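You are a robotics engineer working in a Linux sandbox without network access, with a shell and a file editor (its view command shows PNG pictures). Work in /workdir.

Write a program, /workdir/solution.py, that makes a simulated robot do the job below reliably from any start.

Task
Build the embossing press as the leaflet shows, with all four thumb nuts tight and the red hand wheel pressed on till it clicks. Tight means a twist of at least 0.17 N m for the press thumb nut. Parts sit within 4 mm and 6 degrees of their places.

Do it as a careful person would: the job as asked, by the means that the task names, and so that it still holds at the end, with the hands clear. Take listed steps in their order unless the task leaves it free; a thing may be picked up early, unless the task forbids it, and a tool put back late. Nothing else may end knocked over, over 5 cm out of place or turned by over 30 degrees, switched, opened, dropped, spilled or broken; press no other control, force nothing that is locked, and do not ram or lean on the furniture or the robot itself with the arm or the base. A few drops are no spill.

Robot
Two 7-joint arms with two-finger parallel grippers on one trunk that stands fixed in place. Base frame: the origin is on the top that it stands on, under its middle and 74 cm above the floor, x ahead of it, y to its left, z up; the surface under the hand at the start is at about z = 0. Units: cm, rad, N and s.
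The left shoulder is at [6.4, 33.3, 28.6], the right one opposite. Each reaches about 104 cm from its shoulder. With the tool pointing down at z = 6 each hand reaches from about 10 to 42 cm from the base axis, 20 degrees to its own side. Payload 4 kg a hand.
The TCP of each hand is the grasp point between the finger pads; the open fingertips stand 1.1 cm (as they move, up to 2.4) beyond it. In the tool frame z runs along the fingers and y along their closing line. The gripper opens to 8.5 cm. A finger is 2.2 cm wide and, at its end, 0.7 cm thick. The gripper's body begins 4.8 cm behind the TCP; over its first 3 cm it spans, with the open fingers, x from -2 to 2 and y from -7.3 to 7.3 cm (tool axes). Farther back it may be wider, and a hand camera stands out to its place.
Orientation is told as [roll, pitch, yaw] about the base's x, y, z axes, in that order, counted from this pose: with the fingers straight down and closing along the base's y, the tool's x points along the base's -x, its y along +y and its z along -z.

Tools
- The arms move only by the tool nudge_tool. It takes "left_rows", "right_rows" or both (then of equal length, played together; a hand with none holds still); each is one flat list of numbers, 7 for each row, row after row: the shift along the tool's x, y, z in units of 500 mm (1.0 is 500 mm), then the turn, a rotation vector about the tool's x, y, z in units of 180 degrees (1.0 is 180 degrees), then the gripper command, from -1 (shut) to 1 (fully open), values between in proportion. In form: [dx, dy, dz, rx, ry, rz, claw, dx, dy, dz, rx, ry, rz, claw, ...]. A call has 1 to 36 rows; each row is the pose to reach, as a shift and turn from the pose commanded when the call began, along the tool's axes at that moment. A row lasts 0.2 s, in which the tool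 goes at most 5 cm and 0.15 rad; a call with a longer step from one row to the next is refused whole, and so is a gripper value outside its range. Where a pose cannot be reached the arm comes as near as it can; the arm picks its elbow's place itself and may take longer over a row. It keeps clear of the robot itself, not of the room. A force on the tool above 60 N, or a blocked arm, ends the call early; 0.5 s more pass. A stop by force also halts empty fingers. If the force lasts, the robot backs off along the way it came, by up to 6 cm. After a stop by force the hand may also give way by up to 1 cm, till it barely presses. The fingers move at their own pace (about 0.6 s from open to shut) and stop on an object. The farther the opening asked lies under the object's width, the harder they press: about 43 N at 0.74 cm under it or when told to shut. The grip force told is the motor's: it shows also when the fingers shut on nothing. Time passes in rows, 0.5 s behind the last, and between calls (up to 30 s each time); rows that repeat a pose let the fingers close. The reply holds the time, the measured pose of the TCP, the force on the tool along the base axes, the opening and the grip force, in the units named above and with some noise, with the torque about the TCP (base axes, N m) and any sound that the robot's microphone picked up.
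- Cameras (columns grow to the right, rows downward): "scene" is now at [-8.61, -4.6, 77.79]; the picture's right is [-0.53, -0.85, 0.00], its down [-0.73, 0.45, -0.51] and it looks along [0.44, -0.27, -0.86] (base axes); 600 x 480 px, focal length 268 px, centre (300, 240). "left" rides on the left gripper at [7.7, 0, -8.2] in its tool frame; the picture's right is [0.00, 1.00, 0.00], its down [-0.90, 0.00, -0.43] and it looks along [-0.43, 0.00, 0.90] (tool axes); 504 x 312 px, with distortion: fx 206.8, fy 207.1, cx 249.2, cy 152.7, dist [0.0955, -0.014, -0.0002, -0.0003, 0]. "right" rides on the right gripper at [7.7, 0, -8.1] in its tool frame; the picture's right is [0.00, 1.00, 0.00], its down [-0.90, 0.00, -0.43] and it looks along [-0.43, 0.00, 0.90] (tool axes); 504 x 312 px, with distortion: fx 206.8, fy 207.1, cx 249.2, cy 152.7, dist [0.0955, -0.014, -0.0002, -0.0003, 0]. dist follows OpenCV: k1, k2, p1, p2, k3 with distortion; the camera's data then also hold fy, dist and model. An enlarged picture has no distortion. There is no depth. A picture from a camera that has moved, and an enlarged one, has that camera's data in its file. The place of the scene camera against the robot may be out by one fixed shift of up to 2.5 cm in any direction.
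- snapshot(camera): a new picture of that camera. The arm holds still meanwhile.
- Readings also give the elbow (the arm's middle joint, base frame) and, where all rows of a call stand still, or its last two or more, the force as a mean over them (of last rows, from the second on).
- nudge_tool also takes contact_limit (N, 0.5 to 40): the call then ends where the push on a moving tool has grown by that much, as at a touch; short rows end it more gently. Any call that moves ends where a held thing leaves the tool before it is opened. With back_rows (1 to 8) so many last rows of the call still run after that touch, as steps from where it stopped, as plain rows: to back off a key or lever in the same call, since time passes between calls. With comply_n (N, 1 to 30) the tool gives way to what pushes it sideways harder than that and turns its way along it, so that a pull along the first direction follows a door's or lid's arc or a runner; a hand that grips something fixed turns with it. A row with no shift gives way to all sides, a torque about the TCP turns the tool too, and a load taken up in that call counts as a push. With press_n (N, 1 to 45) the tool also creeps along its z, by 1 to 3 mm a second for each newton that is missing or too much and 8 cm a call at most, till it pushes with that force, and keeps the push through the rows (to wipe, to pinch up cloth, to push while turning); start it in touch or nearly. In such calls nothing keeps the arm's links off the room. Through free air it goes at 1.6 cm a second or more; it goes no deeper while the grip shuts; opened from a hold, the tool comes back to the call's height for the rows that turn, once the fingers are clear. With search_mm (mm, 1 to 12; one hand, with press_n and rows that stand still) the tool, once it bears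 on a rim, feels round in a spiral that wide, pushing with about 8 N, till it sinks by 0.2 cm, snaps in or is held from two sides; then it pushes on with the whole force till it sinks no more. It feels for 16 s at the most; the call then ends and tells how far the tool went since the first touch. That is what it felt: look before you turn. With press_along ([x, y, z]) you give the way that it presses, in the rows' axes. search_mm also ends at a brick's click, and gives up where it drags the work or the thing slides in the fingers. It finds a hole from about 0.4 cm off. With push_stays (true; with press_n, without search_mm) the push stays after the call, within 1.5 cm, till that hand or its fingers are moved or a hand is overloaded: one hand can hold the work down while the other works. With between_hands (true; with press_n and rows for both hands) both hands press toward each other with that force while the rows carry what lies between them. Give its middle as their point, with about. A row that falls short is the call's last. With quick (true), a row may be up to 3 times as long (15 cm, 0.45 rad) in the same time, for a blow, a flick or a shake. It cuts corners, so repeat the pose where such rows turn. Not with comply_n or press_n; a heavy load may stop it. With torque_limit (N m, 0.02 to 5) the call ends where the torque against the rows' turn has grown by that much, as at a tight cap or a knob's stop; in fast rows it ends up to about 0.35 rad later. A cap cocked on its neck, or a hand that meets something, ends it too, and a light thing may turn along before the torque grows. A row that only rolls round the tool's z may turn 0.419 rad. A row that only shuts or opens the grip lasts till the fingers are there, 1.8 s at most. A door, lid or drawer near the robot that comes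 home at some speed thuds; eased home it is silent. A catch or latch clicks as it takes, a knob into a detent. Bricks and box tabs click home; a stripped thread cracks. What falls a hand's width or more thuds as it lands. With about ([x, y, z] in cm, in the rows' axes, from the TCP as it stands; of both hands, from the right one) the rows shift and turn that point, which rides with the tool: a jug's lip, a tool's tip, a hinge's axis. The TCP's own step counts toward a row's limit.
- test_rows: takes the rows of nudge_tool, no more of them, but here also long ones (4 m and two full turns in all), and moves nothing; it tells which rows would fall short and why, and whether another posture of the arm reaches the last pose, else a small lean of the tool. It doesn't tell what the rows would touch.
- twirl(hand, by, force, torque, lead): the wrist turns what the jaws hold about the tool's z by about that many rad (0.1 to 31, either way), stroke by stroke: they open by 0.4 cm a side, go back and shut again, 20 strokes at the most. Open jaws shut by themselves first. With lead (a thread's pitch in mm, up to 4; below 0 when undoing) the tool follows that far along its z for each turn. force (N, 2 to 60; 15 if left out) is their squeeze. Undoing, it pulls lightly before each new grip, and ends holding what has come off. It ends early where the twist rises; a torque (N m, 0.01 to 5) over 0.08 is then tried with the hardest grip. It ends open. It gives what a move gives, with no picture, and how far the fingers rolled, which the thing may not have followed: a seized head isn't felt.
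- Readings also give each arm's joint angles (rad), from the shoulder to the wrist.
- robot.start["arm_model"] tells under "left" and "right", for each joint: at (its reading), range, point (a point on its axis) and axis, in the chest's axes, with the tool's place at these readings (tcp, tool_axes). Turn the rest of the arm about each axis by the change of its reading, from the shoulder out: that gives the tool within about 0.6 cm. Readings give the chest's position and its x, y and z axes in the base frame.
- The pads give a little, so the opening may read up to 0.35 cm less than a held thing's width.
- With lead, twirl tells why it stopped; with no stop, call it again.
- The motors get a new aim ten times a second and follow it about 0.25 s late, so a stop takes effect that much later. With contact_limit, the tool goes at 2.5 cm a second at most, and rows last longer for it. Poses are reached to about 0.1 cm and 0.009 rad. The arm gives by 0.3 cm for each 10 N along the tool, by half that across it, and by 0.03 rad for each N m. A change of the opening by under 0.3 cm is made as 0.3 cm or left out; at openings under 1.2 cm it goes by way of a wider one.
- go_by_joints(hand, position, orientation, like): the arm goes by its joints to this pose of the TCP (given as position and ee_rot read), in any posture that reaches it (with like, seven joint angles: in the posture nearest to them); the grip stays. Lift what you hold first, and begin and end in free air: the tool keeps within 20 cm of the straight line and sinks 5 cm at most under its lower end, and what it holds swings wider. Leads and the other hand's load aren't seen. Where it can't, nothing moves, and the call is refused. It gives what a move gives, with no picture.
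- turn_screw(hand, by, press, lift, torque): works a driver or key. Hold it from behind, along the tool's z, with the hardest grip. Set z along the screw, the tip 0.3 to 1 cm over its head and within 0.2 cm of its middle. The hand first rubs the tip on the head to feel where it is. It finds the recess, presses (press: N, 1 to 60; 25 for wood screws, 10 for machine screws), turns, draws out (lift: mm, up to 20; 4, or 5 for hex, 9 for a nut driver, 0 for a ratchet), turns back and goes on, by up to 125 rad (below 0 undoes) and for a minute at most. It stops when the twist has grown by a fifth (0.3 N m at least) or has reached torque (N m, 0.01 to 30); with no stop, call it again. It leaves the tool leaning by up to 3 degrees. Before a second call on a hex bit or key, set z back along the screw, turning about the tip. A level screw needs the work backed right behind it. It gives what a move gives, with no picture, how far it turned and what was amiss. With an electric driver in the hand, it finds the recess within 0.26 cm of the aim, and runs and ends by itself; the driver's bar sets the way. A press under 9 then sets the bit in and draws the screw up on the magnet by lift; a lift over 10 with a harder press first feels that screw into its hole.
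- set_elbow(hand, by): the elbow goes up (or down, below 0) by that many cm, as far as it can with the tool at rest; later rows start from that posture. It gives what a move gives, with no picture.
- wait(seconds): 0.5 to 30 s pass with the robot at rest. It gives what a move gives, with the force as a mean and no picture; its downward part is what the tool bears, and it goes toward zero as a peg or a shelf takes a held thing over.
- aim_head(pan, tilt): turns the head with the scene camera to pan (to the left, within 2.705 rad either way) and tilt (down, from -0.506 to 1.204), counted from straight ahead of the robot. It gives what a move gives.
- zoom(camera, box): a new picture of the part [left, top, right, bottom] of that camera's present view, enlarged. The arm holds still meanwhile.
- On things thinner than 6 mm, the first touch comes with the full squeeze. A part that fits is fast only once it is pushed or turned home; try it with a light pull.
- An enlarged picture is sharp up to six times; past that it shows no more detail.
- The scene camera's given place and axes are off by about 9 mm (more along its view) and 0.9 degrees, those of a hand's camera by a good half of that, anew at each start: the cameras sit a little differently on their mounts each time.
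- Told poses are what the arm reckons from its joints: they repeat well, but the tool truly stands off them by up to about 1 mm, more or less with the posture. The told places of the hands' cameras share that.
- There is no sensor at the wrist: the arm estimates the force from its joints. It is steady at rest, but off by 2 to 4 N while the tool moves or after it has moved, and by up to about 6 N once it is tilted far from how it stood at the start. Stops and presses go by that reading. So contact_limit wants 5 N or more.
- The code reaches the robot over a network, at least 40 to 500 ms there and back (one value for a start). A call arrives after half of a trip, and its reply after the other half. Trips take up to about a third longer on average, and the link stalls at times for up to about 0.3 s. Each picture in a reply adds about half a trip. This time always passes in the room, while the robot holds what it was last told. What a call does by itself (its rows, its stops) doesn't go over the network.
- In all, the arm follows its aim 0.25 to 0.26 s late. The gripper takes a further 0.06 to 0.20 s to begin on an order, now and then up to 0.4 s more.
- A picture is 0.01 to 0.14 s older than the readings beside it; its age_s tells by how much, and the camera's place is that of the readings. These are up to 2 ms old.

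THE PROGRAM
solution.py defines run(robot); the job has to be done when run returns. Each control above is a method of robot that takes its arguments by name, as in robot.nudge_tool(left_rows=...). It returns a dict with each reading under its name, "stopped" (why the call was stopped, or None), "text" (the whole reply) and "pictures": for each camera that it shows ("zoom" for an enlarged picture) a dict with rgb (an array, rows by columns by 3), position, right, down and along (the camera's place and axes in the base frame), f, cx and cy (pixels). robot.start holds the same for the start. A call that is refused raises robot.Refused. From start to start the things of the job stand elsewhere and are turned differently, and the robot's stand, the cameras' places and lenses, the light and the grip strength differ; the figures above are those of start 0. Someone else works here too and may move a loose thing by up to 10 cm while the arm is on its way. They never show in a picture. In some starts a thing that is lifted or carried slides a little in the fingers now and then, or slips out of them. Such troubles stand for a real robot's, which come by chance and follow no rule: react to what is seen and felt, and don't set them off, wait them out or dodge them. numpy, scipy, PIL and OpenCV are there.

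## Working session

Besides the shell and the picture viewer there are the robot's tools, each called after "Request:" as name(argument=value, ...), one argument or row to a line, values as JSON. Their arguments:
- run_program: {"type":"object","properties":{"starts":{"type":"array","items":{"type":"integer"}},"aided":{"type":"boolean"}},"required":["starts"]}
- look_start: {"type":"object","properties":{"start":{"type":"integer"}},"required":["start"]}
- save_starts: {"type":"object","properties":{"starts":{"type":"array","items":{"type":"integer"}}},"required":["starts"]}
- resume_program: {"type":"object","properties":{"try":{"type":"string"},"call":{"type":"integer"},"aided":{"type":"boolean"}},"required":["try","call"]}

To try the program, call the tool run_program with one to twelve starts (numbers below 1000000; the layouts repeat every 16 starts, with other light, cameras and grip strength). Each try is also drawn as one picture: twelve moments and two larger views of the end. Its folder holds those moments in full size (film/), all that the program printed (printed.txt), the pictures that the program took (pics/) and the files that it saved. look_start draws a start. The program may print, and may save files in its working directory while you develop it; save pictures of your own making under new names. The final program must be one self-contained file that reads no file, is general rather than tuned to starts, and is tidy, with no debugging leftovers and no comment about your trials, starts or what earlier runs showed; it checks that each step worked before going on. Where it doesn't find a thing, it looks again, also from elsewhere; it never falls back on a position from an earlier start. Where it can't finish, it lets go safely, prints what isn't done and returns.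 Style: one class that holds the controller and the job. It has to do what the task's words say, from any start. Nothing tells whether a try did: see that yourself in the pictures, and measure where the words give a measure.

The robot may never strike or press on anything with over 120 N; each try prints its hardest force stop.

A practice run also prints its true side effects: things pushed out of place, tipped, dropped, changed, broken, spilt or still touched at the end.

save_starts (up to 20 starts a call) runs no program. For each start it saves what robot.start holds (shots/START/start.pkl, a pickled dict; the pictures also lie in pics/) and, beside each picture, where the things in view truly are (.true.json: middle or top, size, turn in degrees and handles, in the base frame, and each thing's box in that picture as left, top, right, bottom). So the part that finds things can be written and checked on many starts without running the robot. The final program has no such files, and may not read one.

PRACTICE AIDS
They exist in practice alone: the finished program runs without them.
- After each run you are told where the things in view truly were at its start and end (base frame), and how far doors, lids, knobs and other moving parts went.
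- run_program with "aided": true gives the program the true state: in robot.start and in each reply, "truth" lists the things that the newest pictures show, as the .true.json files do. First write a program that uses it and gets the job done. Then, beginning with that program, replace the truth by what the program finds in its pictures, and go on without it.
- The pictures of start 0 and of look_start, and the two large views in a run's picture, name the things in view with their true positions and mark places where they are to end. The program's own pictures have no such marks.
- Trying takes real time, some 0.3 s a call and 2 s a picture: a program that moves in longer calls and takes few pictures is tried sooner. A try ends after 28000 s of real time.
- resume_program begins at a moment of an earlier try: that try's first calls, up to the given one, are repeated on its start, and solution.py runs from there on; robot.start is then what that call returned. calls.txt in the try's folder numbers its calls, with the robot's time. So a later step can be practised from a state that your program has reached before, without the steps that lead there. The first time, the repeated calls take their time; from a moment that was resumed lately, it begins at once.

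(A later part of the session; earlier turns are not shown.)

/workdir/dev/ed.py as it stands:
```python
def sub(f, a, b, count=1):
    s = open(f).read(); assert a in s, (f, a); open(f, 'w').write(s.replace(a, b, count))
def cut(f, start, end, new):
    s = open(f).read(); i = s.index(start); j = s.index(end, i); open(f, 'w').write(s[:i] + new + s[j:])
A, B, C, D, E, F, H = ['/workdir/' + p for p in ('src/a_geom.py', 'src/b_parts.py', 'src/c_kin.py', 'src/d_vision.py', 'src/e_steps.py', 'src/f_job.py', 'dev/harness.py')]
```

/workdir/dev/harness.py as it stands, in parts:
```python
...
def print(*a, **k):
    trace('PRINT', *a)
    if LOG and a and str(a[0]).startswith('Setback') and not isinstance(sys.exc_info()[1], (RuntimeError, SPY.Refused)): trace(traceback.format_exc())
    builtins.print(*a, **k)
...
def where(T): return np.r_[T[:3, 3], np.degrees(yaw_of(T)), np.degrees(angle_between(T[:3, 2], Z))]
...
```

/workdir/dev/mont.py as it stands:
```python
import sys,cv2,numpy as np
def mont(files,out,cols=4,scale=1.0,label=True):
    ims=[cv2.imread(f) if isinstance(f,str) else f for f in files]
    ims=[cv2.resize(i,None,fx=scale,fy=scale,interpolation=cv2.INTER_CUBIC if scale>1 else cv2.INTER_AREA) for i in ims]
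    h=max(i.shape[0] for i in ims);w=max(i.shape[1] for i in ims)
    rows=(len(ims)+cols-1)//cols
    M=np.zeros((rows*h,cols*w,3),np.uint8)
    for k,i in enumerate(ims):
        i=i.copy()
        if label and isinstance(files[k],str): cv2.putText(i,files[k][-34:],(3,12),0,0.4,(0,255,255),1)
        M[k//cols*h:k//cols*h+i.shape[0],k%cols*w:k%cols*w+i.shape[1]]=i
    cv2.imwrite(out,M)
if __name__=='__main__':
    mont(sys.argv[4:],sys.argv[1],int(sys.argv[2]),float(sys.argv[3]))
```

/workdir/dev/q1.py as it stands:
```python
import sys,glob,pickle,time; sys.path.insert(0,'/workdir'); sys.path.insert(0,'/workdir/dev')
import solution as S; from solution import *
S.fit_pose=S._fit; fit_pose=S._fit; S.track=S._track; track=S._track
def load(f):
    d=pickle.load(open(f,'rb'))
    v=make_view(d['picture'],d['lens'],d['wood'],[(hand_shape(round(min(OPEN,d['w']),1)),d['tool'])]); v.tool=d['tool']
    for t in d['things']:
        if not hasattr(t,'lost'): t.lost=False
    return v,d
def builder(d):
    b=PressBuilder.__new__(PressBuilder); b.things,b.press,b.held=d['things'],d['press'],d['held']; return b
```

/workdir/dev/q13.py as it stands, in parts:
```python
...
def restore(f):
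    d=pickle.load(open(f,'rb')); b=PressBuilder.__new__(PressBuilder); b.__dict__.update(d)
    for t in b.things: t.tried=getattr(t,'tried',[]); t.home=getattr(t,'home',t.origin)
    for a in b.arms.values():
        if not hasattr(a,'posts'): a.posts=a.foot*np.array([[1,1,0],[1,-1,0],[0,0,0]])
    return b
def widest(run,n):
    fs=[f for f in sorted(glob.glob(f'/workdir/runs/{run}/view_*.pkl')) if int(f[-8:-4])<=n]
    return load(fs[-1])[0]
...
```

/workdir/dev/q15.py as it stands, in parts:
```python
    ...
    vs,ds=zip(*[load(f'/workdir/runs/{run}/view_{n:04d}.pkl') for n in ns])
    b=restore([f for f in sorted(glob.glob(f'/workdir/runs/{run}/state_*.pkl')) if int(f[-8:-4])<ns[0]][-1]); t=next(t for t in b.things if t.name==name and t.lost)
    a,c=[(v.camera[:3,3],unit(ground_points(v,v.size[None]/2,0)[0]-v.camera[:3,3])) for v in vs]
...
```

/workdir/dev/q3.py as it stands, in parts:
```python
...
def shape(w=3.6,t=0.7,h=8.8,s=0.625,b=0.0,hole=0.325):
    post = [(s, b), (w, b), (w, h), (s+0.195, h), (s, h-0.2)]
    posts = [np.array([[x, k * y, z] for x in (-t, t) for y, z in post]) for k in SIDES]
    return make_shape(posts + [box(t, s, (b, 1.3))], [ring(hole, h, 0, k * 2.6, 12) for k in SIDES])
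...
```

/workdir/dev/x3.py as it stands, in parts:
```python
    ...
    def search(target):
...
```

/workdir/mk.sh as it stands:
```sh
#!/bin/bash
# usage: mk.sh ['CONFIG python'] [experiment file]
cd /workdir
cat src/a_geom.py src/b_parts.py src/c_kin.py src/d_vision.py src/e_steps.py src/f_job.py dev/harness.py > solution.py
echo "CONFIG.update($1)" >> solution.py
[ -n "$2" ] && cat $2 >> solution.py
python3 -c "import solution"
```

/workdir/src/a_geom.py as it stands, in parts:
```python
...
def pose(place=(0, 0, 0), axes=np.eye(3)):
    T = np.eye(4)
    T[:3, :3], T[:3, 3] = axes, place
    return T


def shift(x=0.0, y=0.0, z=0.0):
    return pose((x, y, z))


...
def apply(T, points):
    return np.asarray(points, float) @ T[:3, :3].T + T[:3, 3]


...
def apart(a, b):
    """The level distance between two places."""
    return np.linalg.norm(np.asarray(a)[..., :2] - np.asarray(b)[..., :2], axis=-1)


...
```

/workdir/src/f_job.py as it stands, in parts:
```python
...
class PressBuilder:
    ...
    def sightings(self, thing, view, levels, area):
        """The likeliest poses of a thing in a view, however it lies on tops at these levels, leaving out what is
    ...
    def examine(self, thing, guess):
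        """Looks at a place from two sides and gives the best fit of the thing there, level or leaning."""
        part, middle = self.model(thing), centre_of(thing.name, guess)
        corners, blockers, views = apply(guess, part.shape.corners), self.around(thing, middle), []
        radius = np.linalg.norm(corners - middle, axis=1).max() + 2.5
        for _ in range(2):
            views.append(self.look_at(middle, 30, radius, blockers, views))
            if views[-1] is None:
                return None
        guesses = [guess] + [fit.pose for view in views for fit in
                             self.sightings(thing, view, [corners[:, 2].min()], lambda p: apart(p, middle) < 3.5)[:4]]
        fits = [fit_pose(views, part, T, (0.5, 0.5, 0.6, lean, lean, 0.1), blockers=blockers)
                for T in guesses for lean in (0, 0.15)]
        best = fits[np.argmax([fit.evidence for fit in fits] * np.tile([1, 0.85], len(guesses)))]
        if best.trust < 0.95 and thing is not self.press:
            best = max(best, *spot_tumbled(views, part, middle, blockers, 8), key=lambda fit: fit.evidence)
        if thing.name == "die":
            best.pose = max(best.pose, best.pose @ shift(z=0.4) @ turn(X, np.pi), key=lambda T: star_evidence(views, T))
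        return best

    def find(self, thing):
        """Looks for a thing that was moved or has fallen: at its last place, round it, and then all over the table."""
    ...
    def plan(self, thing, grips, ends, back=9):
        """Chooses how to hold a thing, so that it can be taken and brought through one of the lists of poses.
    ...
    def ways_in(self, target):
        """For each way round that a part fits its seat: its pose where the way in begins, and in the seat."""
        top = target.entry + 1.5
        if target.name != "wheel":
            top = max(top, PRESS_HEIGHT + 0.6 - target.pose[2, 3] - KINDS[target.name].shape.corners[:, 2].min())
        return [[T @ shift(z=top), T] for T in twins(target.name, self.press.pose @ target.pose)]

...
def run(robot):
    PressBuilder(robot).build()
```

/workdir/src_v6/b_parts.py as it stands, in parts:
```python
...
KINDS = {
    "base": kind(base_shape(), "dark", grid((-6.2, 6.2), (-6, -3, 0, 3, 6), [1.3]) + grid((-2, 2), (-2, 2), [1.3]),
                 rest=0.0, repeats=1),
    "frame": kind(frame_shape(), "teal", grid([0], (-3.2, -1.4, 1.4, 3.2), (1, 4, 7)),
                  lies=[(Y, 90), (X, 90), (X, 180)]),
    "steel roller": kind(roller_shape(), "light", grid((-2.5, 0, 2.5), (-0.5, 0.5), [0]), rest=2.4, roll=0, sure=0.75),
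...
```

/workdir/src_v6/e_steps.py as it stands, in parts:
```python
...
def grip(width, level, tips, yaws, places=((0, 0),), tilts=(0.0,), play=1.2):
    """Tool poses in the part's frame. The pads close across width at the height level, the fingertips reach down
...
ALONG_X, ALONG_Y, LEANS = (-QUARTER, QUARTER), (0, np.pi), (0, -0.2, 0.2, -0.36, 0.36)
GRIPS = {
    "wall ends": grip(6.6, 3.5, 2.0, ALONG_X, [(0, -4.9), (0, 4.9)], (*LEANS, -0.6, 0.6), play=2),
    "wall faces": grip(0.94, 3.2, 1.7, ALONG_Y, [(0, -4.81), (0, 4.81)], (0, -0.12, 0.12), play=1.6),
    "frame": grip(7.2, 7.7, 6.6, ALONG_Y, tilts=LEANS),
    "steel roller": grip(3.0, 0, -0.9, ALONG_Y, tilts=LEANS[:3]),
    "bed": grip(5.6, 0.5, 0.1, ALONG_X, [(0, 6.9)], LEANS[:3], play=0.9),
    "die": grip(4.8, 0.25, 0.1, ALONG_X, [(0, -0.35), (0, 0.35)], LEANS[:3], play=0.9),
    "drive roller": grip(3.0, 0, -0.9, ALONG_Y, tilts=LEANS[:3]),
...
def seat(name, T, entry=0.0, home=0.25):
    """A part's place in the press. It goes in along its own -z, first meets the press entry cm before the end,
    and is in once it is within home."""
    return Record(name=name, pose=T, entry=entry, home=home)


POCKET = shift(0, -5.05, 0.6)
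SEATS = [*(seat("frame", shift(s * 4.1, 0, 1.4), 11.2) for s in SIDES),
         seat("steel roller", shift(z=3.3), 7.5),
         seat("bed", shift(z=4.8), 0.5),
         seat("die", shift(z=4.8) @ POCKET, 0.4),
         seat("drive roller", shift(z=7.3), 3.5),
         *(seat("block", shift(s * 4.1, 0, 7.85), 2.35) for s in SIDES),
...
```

```bash
cd /workdir && cat > dev/p13.py <<'EOF'
from ed import *
sub(E, '"die": grip(4.8, 0.25, 0.1, ALONG_X,', '"die": grip(4.8, 0.25, -0.05, ALONG_X,')
sub(E, 'seat("die", shift(z=4.8) @ POCKET, 0.4),', 'seat("die", shift(z=4.8) @ POCKET, 0.4, home=0.32),')
EOF
PYTHONPATH=dev python3 dev/p13.py && cat > dev/q23.py <<'EOF'
from q13 import *
b=restore('/workdir/runs/039_start106/state_0206.pkl'); b.state={}
die=next(t for t in b.things if t.name=='die')
p=b.plan(die,GRIPS['die'],b.ways_in(SEATS[4])); print(p.cost,p.hindrance,p.hold)
EOF
./mk.sh "keep=True,no_twirl=True,last=9" && cd dev && python3 q23.py; grep -n "floor = " ../src/f_job.py
```

```text
442:            floor = min(apply(place, KINDS[thing.name].shape.corners)[:, 2].min(), 1.4)Traceback (most recent call last):
  File "/workdir/dev/q23.py", line 4, in <module>
    p=b.plan(die,GRIPS['die'],b.ways_in(SEATS[4])); print(p.cost,p.hindrance,p.hold)
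                                                                             ^^^^^^
AttributeError: 'types.SimpleNamespace' object has no attribute 'hold'
```

```bash
cd /workdir && cat > dev/p14.py <<'EOF'
from ed import *
sub(F, "floor = min(apply(place, KINDS[thing.name].shape.corners)[:, 2].min(), 1.4)\n", "floor = min(apply(place, KINDS[thing.name].shape.corners)[:, 2].min(), 1.4) - 0.1\n")
EOF
PYTHONPATH=dev python3 dev/p14.py && ./mk.sh "keep=True,no_twirl=True,last=9" && cd dev && python3 q23.py
```

```text
3.018295628865311 0 [[-0.   -1.    0.   -0.  ]
 [-1.    0.    0.    0.35]
 [-0.    0.   -1.    2.08]
 [ 0.    0.    0.    1.  ]]
```

Request:
run_program(
  starts=[109,110,111,112,116,122],
)

```text
start 109: the program ran to its end; ended at 763 s after 327 calls; force stops 0; side effects: none; picture: runs/042_start109/film.png
truly, at the start (base frame, cm): embossing press base middle [24.3, -38.6, 6.3], turned -90.0 degrees; teal side frame middle [19.3, -71.3, 5.0], turned 83.0 degrees; orange pressure block middle [18.5, -58.1, 1.7], turned 83.0 degrees; teal side frame middle [20.0, -65.9, 5.0], turned 83.0 degrees; orange pressure block middle [23.9, -58.8, 1.7], turned 83.0 degrees; steel roller middle [29.7, -65.0, 2.4], turned 99.0 degrees; black drive roller middle [37.2, -65.9, 2.4], turned -107.0 degrees; white press bed middle [29.8, -19.4, 1.9], turned 76.0 degrees; brass star die middle [36.9, -13.7, 1.6], turned 76.0 degrees; teal top plate middle [17.0, -12.7, 2.1], turned 76.0 degrees; press thumb nut middle [18.4, -1.4, 1.3], turned 76.0 degrees; press thumb nut middle [24.0, -2.8, 1.3], turned 76.0 degrees; press thumb nut middle [29.6, -4.3, 1.3], turned 76.0 degrees; press thumb nut middle [35.2, -5.7, 1.3], turned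 76.0 degrees; red hand wheel middle [28.9, -10.9, 1.7], turned 76.0 degrees; iron type holder middle [6.0, -64.0, 1.1], turned 90.0 degrees
truly, at the end (base frame, cm): embossing press base middle [35.2, -40.6, 6.3], turned -105.0 degrees; teal side frame middle [34.2, -44.5, 5.8], turned 75.0 degrees; orange pressure block middle [18.4, -58.1, 1.7], turned 83.0 degrees; teal side frame middle [36.3, -36.6, 5.8], turned 75.0 degrees; orange pressure block middle [23.8, -58.8, 1.7], turned 83.0 degrees; black drive roller middle [34.9, -41.6, 7.3], turned -15.0 degrees; white press bed middle [35.3, -40.5, 5.3], turned -104.0 degrees; brass star die middle [30.3, -39.3, 5.5], turned 76.0 degrees; teal top plate middle [17.0, -12.7, 2.1], turned 76.0 degrees; press thumb nut middle [18.4, -1.4, 1.3], turned 76.0 degrees; press thumb nut middle [24.0, -2.8, 1.3], turned 76.0 degrees; press thumb nut middle [29.6, -4.3, 1.3], turned 76.0 degrees; press thumb nut middle [35.2, -5.7, 1.3], turned 76.0 degrees; red hand wheel middle [28.9, -10.9, 1.7], turned 76.0 degrees; press roller tray middle [28.6, -64.9, 0.9], turned 83.0 degrees; press bed tray middle [27.1, -11.7, 0.8], turned 76.0 degrees
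Setback: the frame slipped out of the fingers.
The press is built.

start 110: the program ran to its end; ended at 686 s after 324 calls; force stops 0; side effects: none; picture: runs/042_start110/film.png
truly, at the start (base frame, cm): embossing press base middle [23.7, -31.1, 6.3], turned 165.0 degrees; orange pressure block middle [21.9, -54.0, 1.7], turned 97.0 degrees; teal side frame middle [25.3, -61.1, 5.0], turned 97.0 degrees; orange pressure block middle [27.4, -53.3, 1.7], turned 97.0 degrees; steel roller middle [34.5, -58.0, 2.4], turned 112.0 degrees; black drive roller middle [41.9, -57.1, 2.4], turned -93.0 degrees; white press bed middle [39.8, -10.0, 1.9], turned 94.0 degrees; brass star die middle [44.7, -2.3, 1.6], turned 94.0 degrees; teal top plate middle [25.6, -7.7, 2.1], turned 94.0 degrees; press thumb nut middle [23.3, 3.5, 1.3], turned 94.0 degrees; press thumb nut middle [29.0, 3.9, 1.3], turned 94.0 degrees; press thumb nut middle [34.8, 4.3, 1.3], turned 94.0 degrees; press thumb nut middle [40.6, 4.7, 1.3], turned 94.0 degrees; red hand wheel middle [36.2, -2.2, 1.7], turned 94.0 degrees; press roller tray middle [33.5, -58.2, 0.9], turned 97.0 degrees; press bed tray middle [34.8, -3.5, 0.8], turned 94.0 degrees
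truly, at the end (base frame, cm): embossing press base middle [35.8, -28.1, 6.3], turned -81.0 degrees; teal side frame middle [36.5, -32.1, 5.8], turned 99.0 degrees; orange pressure block middle [21.9, -54.0, 1.7], turned 97.0 degrees; teal side frame middle [35.1, -24.0, 5.8], turned 100.0 degrees; orange pressure block middle [27.4, -53.3, 1.7], turned 97.0 degrees; black drive roller middle [36.0, -29.1, 7.3], turned -170.0 degrees; white press bed middle [35.7, -28.1, 5.3], turned -81.0 degrees; brass star die middle [30.7, -28.9, 5.5], turned 99.0 degrees; teal top plate middle [25.6, -7.7, 2.1], turned 94.0 degrees; press thumb nut middle [23.3, 3.5, 1.3], turned 94.0 degrees; press thumb nut middle [29.0, 3.9, 1.3], turned 94.0 degrees; press thumb nut middle [34.8, 4.3, 1.3], turned 94.0 degrees; press thumb nut middle [40.6, 4.7, 1.3], turned 94.0 degrees; red hand wheel middle [36.2, -2.2, 1.7], turned 94.0 degrees; press bed tray middle [34.8, -3.5, 0.8], turned 94.0 degrees; press roller tray middle [33.5, -58.2, 0.9], turned 97.0 degrees
Setback: the base slipped out of the fingers.
Setback: the frame slipped out of the fingers.
Setback: the frame slipped out of the fingers.
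The press is built.

start 111: the program ran to its end; ended at 555 s after 250 calls; force stops 0; side effects: none; picture: runs/042_start111/film.png
truly, at the start (base frame, cm): embossing press base middle [32.1, -32.0, 6.3], turned -154.0 degrees; teal side frame middle [24.7, -66.9, 5.0], turned 91.0 degrees; orange pressure block middle [27.6, -53.8, 1.7], turned 91.0 degrees; steel roller middle [34.1, -59.2, 2.4], turned 106.0 degrees; black drive roller middle [41.6, -59.0, 2.4], turned -99.0 degrees; white press bed middle [37.3, -12.3, 1.9], turned 95.0 degrees; brass star die middle [42.1, -4.5, 1.6], turned 95.0 degrees; teal top plate middle [23.0, -10.3, 2.1], turned 95.0 degrees; press thumb nut middle [20.5, 0.8, 1.3], turned 95.0 degrees; press thumb nut middle [26.3, 1.4, 1.3], turned 95.0 degrees; press thumb nut middle [32.0, 1.9, 1.3], turned 95.0 degrees; press thumb nut middle [37.8, 2.4, 1.3], turned 95.0 degrees; red hand wheel middle [33.5, -4.6, 1.7], turned 95.0 degrees; press bed tray middle [32.2, -5.9, 0.8], turned 95.0 degrees; press roller tray middle [33.1, -59.3, 0.9], turned 91.0 degrees; roller handle middle [11.0, -8.9, 2.5], turned 90.0 degrees
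truly, at the end (base frame, cm): embossing press base middle [36.2, -31.9, 6.3], turned -88.0 degrees; teal side frame middle [36.4, -36.1, 5.8], turned 92.0 degrees; orange pressure block middle [22.0, -53.9, 1.7], turned 91.0 degrees; teal side frame middle [36.1, -27.8, 5.8], turned 92.0 degrees; orange pressure block middle [27.5, -53.8, 1.7], turned 91.0 degrees; steel roller middle [36.2, -32.0, 3.3], turned 2.0 degrees; black drive roller middle [36.3, -32.9, 7.3], turned 2.0 degrees; white press bed middle [36.2, -31.9, 5.3], turned -88.0 degrees; brass star die middle [31.1, -32.0, 5.5], turned 92.0 degrees; teal top plate middle [23.0, -10.3, 2.1], turned 95.0 degrees; press thumb nut middle [20.5, 0.8, 1.3], turned 95.0 degrees; press thumb nut middle [26.3, 1.4, 1.3], turned 95.0 degrees; press thumb nut middle [32.0, 1.9, 1.3], turned 95.0 degrees; press thumb nut middle [37.8, 2.4, 1.3], turned 95.0 degrees; red hand wheel middle [33.5, -4.6, 1.7], turned 95.0 degrees; press bed tray middle [32.2, -5.9, 0.8], turned 95.0 degrees
The press is built.

start 112: the program ran to its end; ended at 514 s after 241 calls; force stops 0; side effects: none; picture: runs/042_start112/film.png
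truly, at the start (base frame, cm): embossing press base middle [24.4, -40.5, 6.3], turned 169.0 degrees; teal side frame middle [21.2, -74.0, 5.0], turned 95.0 degrees; orange pressure block middle [17.6, -61.3, 1.7], turned 95.0 degrees; teal side frame middle [20.7, -68.5, 5.0], turned 95.0 degrees; orange pressure block middle [23.1, -60.8, 1.7], turned 95.0 degrees; steel roller middle [30.0, -65.7, 2.4], turned 111.0 degrees; black drive roller middle [37.5, -65.0, 2.4], turned -95.0 degrees; white press bed middle [30.6, -17.4, 1.9], turned 81.0 degrees; brass star die middle [37.1, -11.0, 1.6], turned 81.0 degrees; teal top plate middle [17.3, -12.0, 2.1], turned 81.0 degrees; press thumb nut middle [17.5, -0.6, 1.3], turned 81.0 degrees; press thumb nut middle [23.2, -1.5, 1.3], turned 81.0 degrees; press thumb nut middle [29.0, -2.3, 1.3], turned 81.0 degrees; press thumb nut middle [34.7, -3.2, 1.3], turned 81.0 degrees; red hand wheel middle [28.8, -9.0, 1.7], turned 81.0 degrees; press bed tray middle [27.2, -10.0, 0.8], turned 81.0 degrees
truly, at the end (base frame, cm): embossing press base middle [35.1, -40.3, 6.3], turned -104.0 degrees; teal side frame middle [34.0, -44.2, 5.8], turned 76.0 degrees; orange pressure block middle [17.5, -61.3, 1.7], turned 95.0 degrees; teal side frame middle [36.1, -36.3, 5.8], turned 76.0 degrees; orange pressure block middle [23.0, -60.8, 1.7], turned 95.0 degrees; steel roller middle [35.1, -40.2, 3.3], turned 166.0 degrees; black drive roller middle [34.8, -41.4, 7.3], turned -14.0 degrees; white press bed middle [35.1, -40.3, 5.3], turned -105.0 degrees; brass star die middle [30.2, -38.9, 5.5], turned 76.0 degrees; teal top plate middle [17.3, -12.0, 2.1], turned 81.0 degrees; press thumb nut middle [17.5, -0.6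, 1.3], turned 81.0 degrees; press thumb nut middle [23.2, -1.5, 1.3], turned 81.0 degrees; press thumb nut middle [29.0, -2.3, 1.3], turned 81.0 degrees; press thumb nut middle [34.7, -3.2, 1.3], turned 81.0 degrees; red hand wheel middle [28.8, -9.0, 1.7], turned 81.0 degrees; press roller tray middle [28.9, -65.8, 0.9], turned 95.0 degrees
The press is built.

start 116: the program ran to its end; ended at 465 s after 218 calls; force stops 0; side effects: none; picture: runs/042_start116/film.png
truly, at the start (base frame, cm): embossing press base middle [43.8, 25.0, 6.3], turned 83.0 degrees; teal side frame middle [12.5, 5.1, 5.0], turned 42.0 degrees; orange pressure block middle [20.5, 15.6, 1.7], turned 42.0 degrees; teal side frame middle [16.6, 8.7, 5.0], turned 42.0 degrees; orange pressure block middle [24.2, 11.5, 1.7], turned 42.0 degrees; steel roller middle [24.4, 3.0, 2.4], turned 57.0 degrees; black drive roller middle [29.4, -2.6, 2.4], turned -148.0 degrees; white press bed middle [61.3, 37.9, 1.9], turned 47.0 degrees; brass star die middle [70.3, 39.5, 1.6], turned 47.0 degrees; teal top plate middle [53.2, 49.8, 2.1], turned 47.0 degrees; press thumb nut middle [59.8, 59.1, 1.3], turned 47.0 degrees; press thumb nut middle [64.1, 55.2, 1.3], turned 47.0 degrees; press thumb nut middle [68.3, 51.2, 1.3], turned 47.0 degrees; press thumb nut middle [72.6, 47.3, 1.3], turned 47.0 degrees; red hand wheel middle [64.5, 45.8, 1.7], turned 47.0 degrees; roller handle middle [43.9, 56.6, 2.5], turned 45.0 degrees
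truly, at the end (base frame, cm): embossing press base middle [43.8, 25.0, 6.3], turned 83.0 degrees; teal side frame middle [44.4, 29.2, 5.8], turned 83.0 degrees; orange pressure block middle [20.5, 15.6, 1.7], turned 42.0 degrees; teal side frame middle [43.3, 21.0, 5.8], turned 82.0 degrees; orange pressure block middle [24.1, 11.5, 1.7], turned 42.0 degrees; steel roller middle [43.8, 25.1, 3.3], turned -8.0 degrees; black drive roller middle [44.0, 26.2, 7.3], turned -8.0 degrees; white press bed middle [44.0, 25.0, 5.3], turned 82.0 degrees; brass star die middle [49.0, 24.3, 5.5], turned -97.0 degrees; teal top plate middle [53.2, 49.8, 2.1], turned 47.0 degrees; press thumb nut middle [59.8, 59.1, 1.3], turned 47.0 degrees; press thumb nut middle [64.1, 55.2, 1.3], turned 47.0 degrees; press thumb nut middle [68.3, 51.2, 1.3], turned 47.0 degrees; press thumb nut middle [72.6, 47.3, 1.3], turned 47.0 degrees; red hand wheel middle [64.5, 45.8, 1.7], turned 47.0 degrees; press bed tray middle [62.6, 45.9, 0.8], turned 47.0 degrees
The press is built.

start 122: the program ran to its end; ended at 580 s after 259 calls; force stops 0; side effects: none; picture: runs/042_start122/film.png
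truly, at the start (base frame, cm): embossing press base middle [19.7, -40.4, 6.3], turned 0.0 degrees; teal side frame middle [21.5, -73.9, 5.0], turned 86.0 degrees; orange pressure block middle [19.8, -60.8, 1.7], turned 86.0 degrees; teal side frame middle [21.8, -68.4, 5.0], turned 86.0 degrees; orange pressure block middle [25.3, -61.1, 1.7], turned 86.0 degrees; steel roller middle [31.4, -67.0, 2.4], turned 102.0 degrees; black drive roller middle [38.9, -67.4, 2.4], turned -103.0 degrees; white press bed middle [31.5, -20.6, 1.9], turned 85.0 degrees; brass star die middle [37.6, -13.8, 1.6], turned 85.0 degrees; teal top plate middle [17.8, -16.1, 2.1], turned 85.0 degrees; press thumb nut middle [17.3, -4.7, 1.3], turned 85.0 degrees; press thumb nut middle [23.1, -5.2, 1.3], turned 85.0 degrees; press thumb nut middle [28.9, -5.7, 1.3], turned 85.0 degrees; press thumb nut middle [34.7, -6.2, 1.3], turned 85.0 degrees; red hand wheel middle [29.2, -12.4, 1.7], turned 85.0 degrees; press roller tray middle [30.4, -67.0, 0.9], turned 86.0 degrees
truly, at the end (base frame, cm): embossing press base middle [34.6, -42.6, 6.3], turned -107.0 degrees; teal side frame middle [33.3, -46.5, 5.8], turned 72.0 degrees; orange pressure block middle [19.8, -60.8, 1.7], turned 86.0 degrees; teal side frame middle [35.8, -38.7, 5.8], turned 72.0 degrees; orange pressure block middle [25.2, -61.1, 1.7], turned 86.0 degrees; black drive roller middle [34.2, -43.8, 7.3], turned -18.0 degrees; white press bed middle [34.6, -42.6, 5.3], turned -108.0 degrees; brass star die middle [29.7, -41.1, 5.5], turned 72.0 degrees; teal top plate middle [17.8, -16.1, 2.1], turned 85.0 degrees; press thumb nut middle [17.3, -4.7, 1.3], turned 85.0 degrees; press thumb nut middle [23.1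, -5.2, 1.3], turned 85.0 degrees; press thumb nut middle [28.9, -5.7, 1.3], turned 85.0 degrees; press thumb nut middle [34.7, -6.2, 1.3], turned 85.0 degrees; red hand wheel middle [29.2, -12.4, 1.7], turned 85.0 degrees; press roller tray middle [30.4, -67.0, 0.9], turned 86.0 degrees; press bed tray middle [27.6, -13.4, 0.8], turned 85.0 degrees
The press is built.
```

```bash
cd /workdir && for d in runs/042_*; do echo $d; sed -n '/=== 7/,$p' $d/log.txt | grep "die\|lower\|Setback\|bed at\|#" | grep -v "===\|recheck" | cut -c13-130 | tr '\n' ';' | sed 's/  */ /g; s/trust//g; s/track //g'; echo; done
```

```text
runs/042_start109
take die 4.80 (4.8) lean 1.54 radial 36.09; die  0.89 sup [0.84 0.82] [ 0.08 0.05 -0. -0. -0. 0. ]; bed at [-0.02 -0.24]; die  0.80 sup [0.76 0.76] [ 0.02 0.02 -0. -0. -0. 0. ]; bed at [-0.03 -0.28];lower die True 0 0.13; die  1.03 sup [0.98] [-0.02 0.01 0.03 0.01 0.03 0. ];lower drive roller True 0 -0.01; bed at [-0.01 -0.31]; bed at [0. 0.01];
runs/042_start110
take die 4.79 (4.8) lean 0.32 radial 49.14; die  0.97 sup [0.92] [-0.06 0.01 -0.01 0. -0. -0. ]; bed at [ 0.01 -0.09]; die  0.96 sup [0.91] [ 0.01 -0. -0. 0. -0. -0. ]; bed at [ 0.01 -0.18];lower die True 0 0.19; die  1.00 sup [0.95] [ 0.09 0.02 -0.02 -0. 0.02 -0. ];lower drive roller True 0 0.15; bed at [ 0. -0.04];
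runs/042_start111
take die 4.80 (4.8) lean 0.17 radial 45.52; die  0.90 sup [0.86 0.86] [ 0.09 -0.05 0. -0. -0. 0. ]; bed at [ 0.03 -0.24]; die  0.84 sup [0.8 0.8] [ 0.01 -0. -0. -0. -0. 0. ]; bed at [ 0.04 -0.28];lower die True 0 0.12; die  1.04 sup [0.99] [ 0.05 -0.05 -0. -0. 0.03 0.01];# nudge_tool | the right : [0.11, 0.23, 0.01] / row 12: SANK;lower drive roller True 1 1.11 -0.02; bed at [-0.03 -0.3 ]; bed at [-0.05 -0.06];
runs/042_start112
take die 4.80 (4.8) lean 0.46 radial 37.79; die  0.82 sup [0.78 0.78] [ 0.13 -0.07 0.01 0. 0. -0. ]; bed at [ 0.02 -0.22]; die  0.91 sup [0.86 0.86] [ 0.02 -0.01 0. 0. -0. -0. ]; bed at [ 0.03 -0.28];lower die True 0 0.20; die  0.76 sup [0.72 0.7 0.69] [ 0.06 -0.01 0.37 0.01 0.01 -0. ];lower drive roller True 0 -0.03; bed at [ 0. -0.46]; bed at [-0. 0.02];
runs/042_start116
take die 4.81 (4.8) lean 11.46 radial 64.16; die  0.98 sup [0.93] [-0.12 0.07 -0.02 -0. -0.01 0. ]; bed at [-0. -0.2]; die  0.99 sup [0.94] [ 0.02 0.01 -0.01 -0. -0. 0. ]; bed at [-0.02 -0.15];lower die True 0 0.16; die  1.02 sup [0.52 0.97] [ 0.28 -0. 0.17 0. 0.01 0.01];lower drive roller True 0 0.04; bed at [-0.04 -0.15];
runs/042_start122
take die 4.80 (4.8) lean 1.70 radial 36.63; die  0.86 sup [0.81 0.81] [ 0.02 -0.03 -0. 0. -0.01 -0. ]; bed at [ 0.02 -0.22]; die  0.94 sup [0.89] [ 0. -0.01 0. 0. -0. -0. ]; bed at [ 0.04 -0.25];lower die True 0 0.15; die  1.04 sup [0.99] [ 0.16 -0.05 0.3 -0. -0.01 -0.01];lower drive roller True 0 0.01; bed at [ 0.04 -0.25]; bed at [ 0.03 -0.01];
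```

```bash
cd /workdir && for s in 109 110; do echo == $s; sed -n '/=== 2/,/=== 5/p' runs/042_start$s/log.txt | grep -v "spare\|plan\|calibration\|track press\|recheck" | cut -c1-140 | sed 's/  */ /g'; done
```

```text
== 109
 45 107.5 === 2 set up the base cpu 30
 55 136.0 take base 0.99 (0.94) lean 6.59 radial 23.76
 79 186.9 === 3 fit the frame cpu 33
 88 204.4 take frame 7.20 (7.2) lean 0.11 radial 35.68
 91 212.6 track frame trust 1.03 sup [0.88] [ 0.06 0.04 0.02 -0. -0. 0. ]
 96 232.4 # nudge_tool | the right : [-0.11, -0.05, -8.0]
 97 233.5 lower frame False 1 9.84 1.82
 98 233.5 track frame trust 0.96 sup [0.5 0.56 0.82] [-0.01 -0. 0.67 0. -0. -0. ]
 102 242.2 lower frame True 0 0.03
 105 244.9 track frame trust 0.93 sup [0.79 0.79] [ 0.02 0.05 0. 0. 0. -0. ]
 105 244.9 === 4 fit the frame cpu 35
 115 265.5 take frame 7.20 (7.2) lean 0.17 radial 40.55
 117 268.7 # nudge_tool | row 5: the held thing left the tool
 117 268.7 PRINT Setback: the frame slipped out of the fingers.
 119 272.2 === 4 fit the frame cpu 36
 119 272.2 find frame [ 21.15 -67.98 3. 82.03 0.18]
 125 282.1 examine frame [ 21.15 -67.98 3. 82.03 0.18] -> [ 19.29 -71.26 9.37 83. 180. ] trust 1.04 ev 541
 125 282.1 found frame [ 19.29 -71.26 9.38 83. 180. ]
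 125 282.1 set aside frame [ 19.29 -71.26 9.38 83. 180. ]
 137 326.0 take frame 1.41 (1.37) lean 48.42 radial 42.35
 137 326.0 put down [ 25.12 -64.08 4.15 -97. 82.6 ]
 144 346.4 find frame [ 25.05 -64.07 4.14 -97.12 82.6 ]
 151 357.7 examine frame [ 25.05 -64.07 4.14 -97.12 82.6 ] -> [ 16.23 -63.03 4.1 82.9 90. ] trust 1.07 ev 982
 151 357.7 found frame [ 16.23 -63.03 4.18 82.9 90. ]
 151 357.7 set aside frame [ 16.23 -63.03 4.18 82.9 90. ]
 163 398.6 take frame 1.41 (1.37) lean 44.92 radial 36.55
 163 398.6 put down [ 19.27 -71.32 0.6 -96.9 0. ]
 170 419.0 find frame [ 19.19 -71.41 0.47 -96.94 0.25]
 177 436.3 examine frame [ 19.19 -71.41 0.47 -96.94 0.25] -> [ 19.16 -71.36 0.6 -96.87 0.25] trust 1.08 ev 916
 177 436.3 found frame [ 19.16 -71.36 0.62 -96.87 0.25]
 186 459.6 take frame 7.20 (7.2) lean 0.26 radial 40.62
 189 467.5 track frame trust 1.03 sup [0.47 0.52 0.88] [ 0.03 0.02 1.16 0. 0.01 -0. ]
 194 483.2 # nudge_tool | the right : [-0.09, -0.06, -8.0]
 195 484.4 lower frame False 1 11.16 3.14
 196 484.4 track frame trust 1.04 sup [0.88] [ 0.01 0. -0. 0. 0.01 -0. ]
 200 494.6 lower frame True 0 -0.02
 203 497.6 track frame trust 0.96 sup [0.82 0.82] [ 0.04 -0.07 0.04 0. 0. 0. ]
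 203 497.6 === 5 fit the steel roller cpu 84
== 110
 50 102.9 === 2 set up the base cpu 30
 60 137.2 take base 6.60 (6.6) lean 34.32 radial 20.30
 61 141.6 # nudge_tool | row 18: the held thing left the tool
 61 141.6 PRINT Setback: the base slipped out of the fingers.
 63 145.6 find base [ 33.68 -27.19 0.13 165. 1.03]
 69 162.3 examine base [ 33.68 -27.19 0.13 165. 1.03] -> [ 32.67 -30.39 -0.02 130.86 0. ] trust 0.94 ev 1752
 69 162.3 found base [ 32.67 -30.39 0. 130.86 0. ]
 69 162.3 === 2 set up the base cpu 34
 79 182.3 take base 1.00 (0.94) lean 6.77 radial 30.90
 95 222.5 take base 1.00 (0.94) lean 0.31 radial 34.43
 119 268.1 === 3 fit the frame cpu 39
 128 284.7 take frame 7.21 (7.2) lean 0.52 radial 34.10
 130 287.6 # nudge_tool | row 4: the held thing left the tool
 130 287.6 PRINT Setback: the frame slipped out of the fingers.
 132 290.8 === 3 fit the frame cpu 40
 132 290.8 find frame [ 26.41 -56.9 4.67 96.89 0.26]
 138 300.1 examine frame [ 26.41 -56.9 4.67 96.89 0.26] -> [ 25.09 -61.09 10.7 95.61 177.65] trust 0.70 ev 194
 147 323.6 examine frame [ 25.29 -61.21 0.4 96.57 0. ] -> [ 25.27 -61.15 0.54 96.52 0. ] trust 1.07 ev 913
 147 323.6 found frame [ 25.27 -61.15 0.6 96.52 0. ]
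 156 347.6 take frame 7.21 (7.2) lean 11.69 radial 34.20
 158 355.1 # nudge_tool | row 27: the held thing left the tool
 158 355.1 PRINT Setback: the frame slipped out of the fingers.
 160 357.7 === 3 fit the frame cpu 55
 160 357.7 find frame [ 35.22 -23.95 13.91 99.17 0. ]
 166 372.0 examine frame [ 35.22 -23.95 13.91 99.17 0. ] -> [ 35.88 -28.27 1.72 -80.29 22.86] trust 1.04 ev 601
 166 372.0 found frame [ 35.88 -28.27 1.72 -80.29 22.86]
 175 397.4 take frame 7.21 (7.2) lean 2.53 radial 30.38
 178 405.3 track frame trust 1.03 sup [0.87 0.87] [ 0.04 0.01 0.03 0. -0.01 0. ]
 183 422.9 # nudge_tool | the right : [-0.09, -0.07, -8.02]
 184 423.9 lower frame False 1 9.15 1.14
 185 423.9 track frame trust 1.05 sup [0.9] [-0.01 0. 0. 0. 0.01 -0. ]
 189 430.7 lower frame True 0 -0.01
 192 433.0 track frame trust 1.03 sup [0.87 0.87] [ 0.02 0.01 -0.03 0. 0. -0. ]
 192 433.0 === 4 fit the frame cpu 63
 202 450.8 take frame 7.21 (7.2) lean 0.16 radial 39.04
 205 458.3 track frame trust 1.06 sup [0.9] [ 0.06 -0.02 0.01 0. 0. 0. ]
 210 472.7 # nudge_tool | the right : [-0.07, -0.09, -8.03]
 211 473.7 lower frame False 1 11.16 3.11
 212 473.7 track frame trust 1.05 sup [0.9] [ 0.01 0. -0.01 -0. 0.01 0. ]
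 217 485.2 # nudge_tool | the right : [-0.05, -0.04, -1.19] / row 12: SANK
 217 485.2 lower frame True 1 2.79 -0.02
 220 487.6 track frame trust 1.02 sup [0.86 0.86] [-0.03 -0.08 0.04 0. 0. 0.01]
 220 487.6 === 5 fit the steel roller cpu 65
```

```bash
cd /workdir && cat > dev/p15.py <<'EOF'
from ed import *
sub(F, """        guesses = [guess] + [fit.pose for view in views for fit in
                             self.sightings(thing, view, [corners[:, 2].min()], lambda p: apart(p, middle) < 3.5)[:4]]
""", """        lowest = corners[:, 2].min()
        levels = [lowest, 0.4] if lowest > 1 else [lowest]
        guesses = [guess] + [fit.pose for view in views for fit in
                             self.sightings(thing, view, levels, lambda p: apart(p, middle) < 3.5)[:5]]
""")
EOF
PYTHONPATH=dev python3 dev/p15.py && ./mk.sh "keep=True" && cat > dev/q24.py <<'EOF'
from q13 import *
import re
# replay every first examine after a slip, offline
for log in sorted(glob.glob('/workdir/runs/0[234]*/log.txt')):
    L=open(log).read().split('\n'); run=log[:-8]
    for i,l in enumerate(L):
        if 'slipped out' in l and 'base' not in l:
            j=next((k for k in range(i,len(L)) if ' find ' in L[k]),None)
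            if j is None or 'examine' not in L[j+1] or 'trust' not in L[j+1]: continue
            n0,n1=int(L[j].split()[0]),int(L[j+1].split()[0])
            fs=[f for f in sorted(glob.glob(run+'/view_*.pkl')) if n0<int(f[-8:-4])<=n1]
            sts=[f for f in sorted(glob.glob(run+'/state_*.pkl')) if int(f[-8:-4])<=n0]
            if len(fs)!=2 or not sts or run[-11:-8]<'025': continue
            b=restore(sts[-1]); vs=[load(f) for f in fs]; d=vs[0][1]; b.things,b.press=d['things'],d['press']
            name=re.search(r'the (.*) slipped',l).group(1); t=next(t for t in b.things if t.name==name and t.lost)
            it=iter(v for v,_ in vs); b.look_at=lambda *a,**k:next(it)
            f=b.examine(t,t.pose); found=next((x for x in L[j:] if ' found ' in x),'')
            old=L[j+1].split('->')[1]
            print(run[-12:],name,'z',round(t.pose[2,3],1),'| old',re.sub(' +',' ',old),'| new',re.sub(' +',' ',str(where(f.pose).round(1))),round(f.trust,2),round(f.evidence),'| ended',re.sub(' +',' ',found[found.find('['):]),flush=True)
EOF
cd dev && sed -i "s/run\[-11:-8\]<'025'/run.split('\/')[-1][:3]<'025'/" q24.py && timeout 570 python3 q24.py 2>&1 | cut -c1-210
```

```text
/025_start79 frame z 14.0 | old  [ 35.96 -31.56 1.57 -86.55 19.82] trust 1.03 ev 556 | new [ 36. -31.6 1.6 -86.6 19.8] 1.03 556 | ended [ 35.96 -31.56 1.57 -86.55 19.82]
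/025_start79 frame z 11.4 | old  [ 35.82 -31.59 1.6 92.23 20.33] trust 1.04 ev 588 | new [ 35.8 -31.6 1.6 92.2 20.3] 1.04 588 | ended [ 35.82 -31.59 1.6 92.23 20.33]
/030_start83 block z 13.8 | old  [ 36.57 -38.7 8.96 -119.4 15.48] trust 0.87 ev 299 | new [ 36.6 -38.7 9. -119.4 15.5] 0.87 299 | ended [ 36.57 -38.7 8.96 -119.4 15.48]
/030_start83 nut z 13.6 | old  [ 29.75 -39.45 7.96 86.13 114.84] trust 0.60 ev 30 | new [ 34.4 -34.5 0.2 -0. 0. ] 1.08 104 | ended [ 34.38 -34.46 1.24 136.61 0. ]
/030_start84 bed z 13.6 | old  [ 58.96 36.29 6.66 -44.14 79.95] trust 0.63 ev 110 | new [54.8 32.5 0.2 45.7 0. ] 1.02 870 | ended [54.74 32.48 0. 45.85 0. ]
/030_start85 drive roller z 13.1 | old  [ 37.69 -58.05 2.17 150.96 141.09] trust 1.12 ev 470 | new [ 37.7 -58.1 2. 151.1 0. ] 1.11 460 | ended [ 37.69 -58.05 2.11 150.96 0.18]
/030_start86 die z 3.0 | old  [ 35.86 -19.92 0.7 90.83 0. ] trust 0.98 ev 466 | new [ 35.9 -19.9 0.7 90.8 0. ] 0.98 466 | ended [ 35.86 -19.92 0.6 90.83 0. ]
/030_start86 top plate z 13.6 | old  [ 31.42 -36.18 12.93 -151.11 117.27] trust 0.34 ev -287 | new [ 31.4 -36.2 12.9 -151.1 117.3] 0.34 -287 | ended [ 21.23 -33.65 0. 172.37 0. ]
/030_start87 frame z 13.6 | old  [ 28.4 -45.32 5.38 79.71 120.55] trust 0.41 ev -133 | new [ 28.4 -45.3 5.4 79.7 120.5] 0.41 -133 | ended [ 30.04 -45.49 0.83 -91.5 74.83]
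/030_start87 die z 6.1 | old  [ 30.07 -37.29 5.43 -102.46 2.79] trust 1.02 ev 439 | new [ 30.1 -37.3 5.4 -102.5 2.8] 1.02 439 | ended [ 30.07 -37.29 5.43 -102.46 2.79]
/030_start87 block z 13.8 | old  [ 35.31 -33.19 13.65 83.38 7.89] trust 0.33 ev -260 | new [ 35.3 -33.2 13.7 83.4 7.9] 0.33 -260 | ended [ 38.44 -23.65 1.09 47.99 91.71]
/030_start88 drive roller z 15.3 | old  [ 35.21 -39.7 7.31 -103.54 105.97] trust 1.08 ev 365 | new [ 35.2 -39.7 7.3 -103.5 106. ] 1.08 365 | ended [ 35.21 -39.7 7.31 -103.54 0.18]
/030_start88 top plate z 14.1 | old  [ 34.51 -37.41 11.26 80.35 29.9 ] trust 1.07 ev 1119 | new [ 34.5 -37.4 11.3 80.4 29.9] 1.07 1119 | ended [ 34.51 -37.41 11.26 80.35 29.9 ]
/030_start89 die z 3.0 | old  [ 36.46 -17.43 0.67 93.1 0. ] trust 1.00 ev 455 | new [ 36.5 -17.4 0.7 93.1 0. ] 1.0 455 | ended [ 36.46 -17.43 0.6 93.1 0. ]
/030_start90 frame z 13.5 | old  [ 28.78 -52.87 -0.06 -101.22 0.19] trust 1.06 ev 556 | new [ 28.8 -52.9 -0. 78.7 0. ] 1.05 555 | ended [ 28.78 -52.87 0.01 -101.22 0.19]
/030_start90 nut z 3.4 | old  [ 34.04 -14.87 0.36 -17.21 2.35] trust 1.05 ev 351 | new [ 34.1 -14.9 0.4 0.1 1.8] 1.05 342 | ended [ 34.04 -14.87 0.63 134.71 2.35]
/030_start90 nut z 2.2 | old  [28.83 -5.56 0.47 -0.4 0. ] trust 1.01 ev 339 | new [28.8 -5.6 0.4 -0.4 0. ] 1.03 351 | ended [ 28.83 -5.56 0.6 -84.48 0. ]
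042_start109 frame z 3.0 | old  [ 19.29 -71.26 9.37 83. 180. ] trust 1.04 ev 541 | new [ 19.3 -71.3 0.6 83. 0. ] 1.1 808 | ended [ 19.29 -71.26 9.38 83. 180. ]
042_start110 frame z 4.7 | old  [ 25.09 -61.09 10.7 95.61 177.65] trust 0.70 ev 194 | new [ 25.3 -61.1 9.4 96.3 180. ] 0.99 522 | ended [ 25.27 -61.15 0.6 96.52 0. ]
042_start110 frame z 13.9 | old  [ 35.88 -28.27 1.72 -80.29 22.86] trust 1.04 ev 601 | new [ 35.9 -28.3 1.7 -80.3 22.9] 1.04 601 | ended [ 35.88 -28.27 1.72 -80.29 22.86]
```

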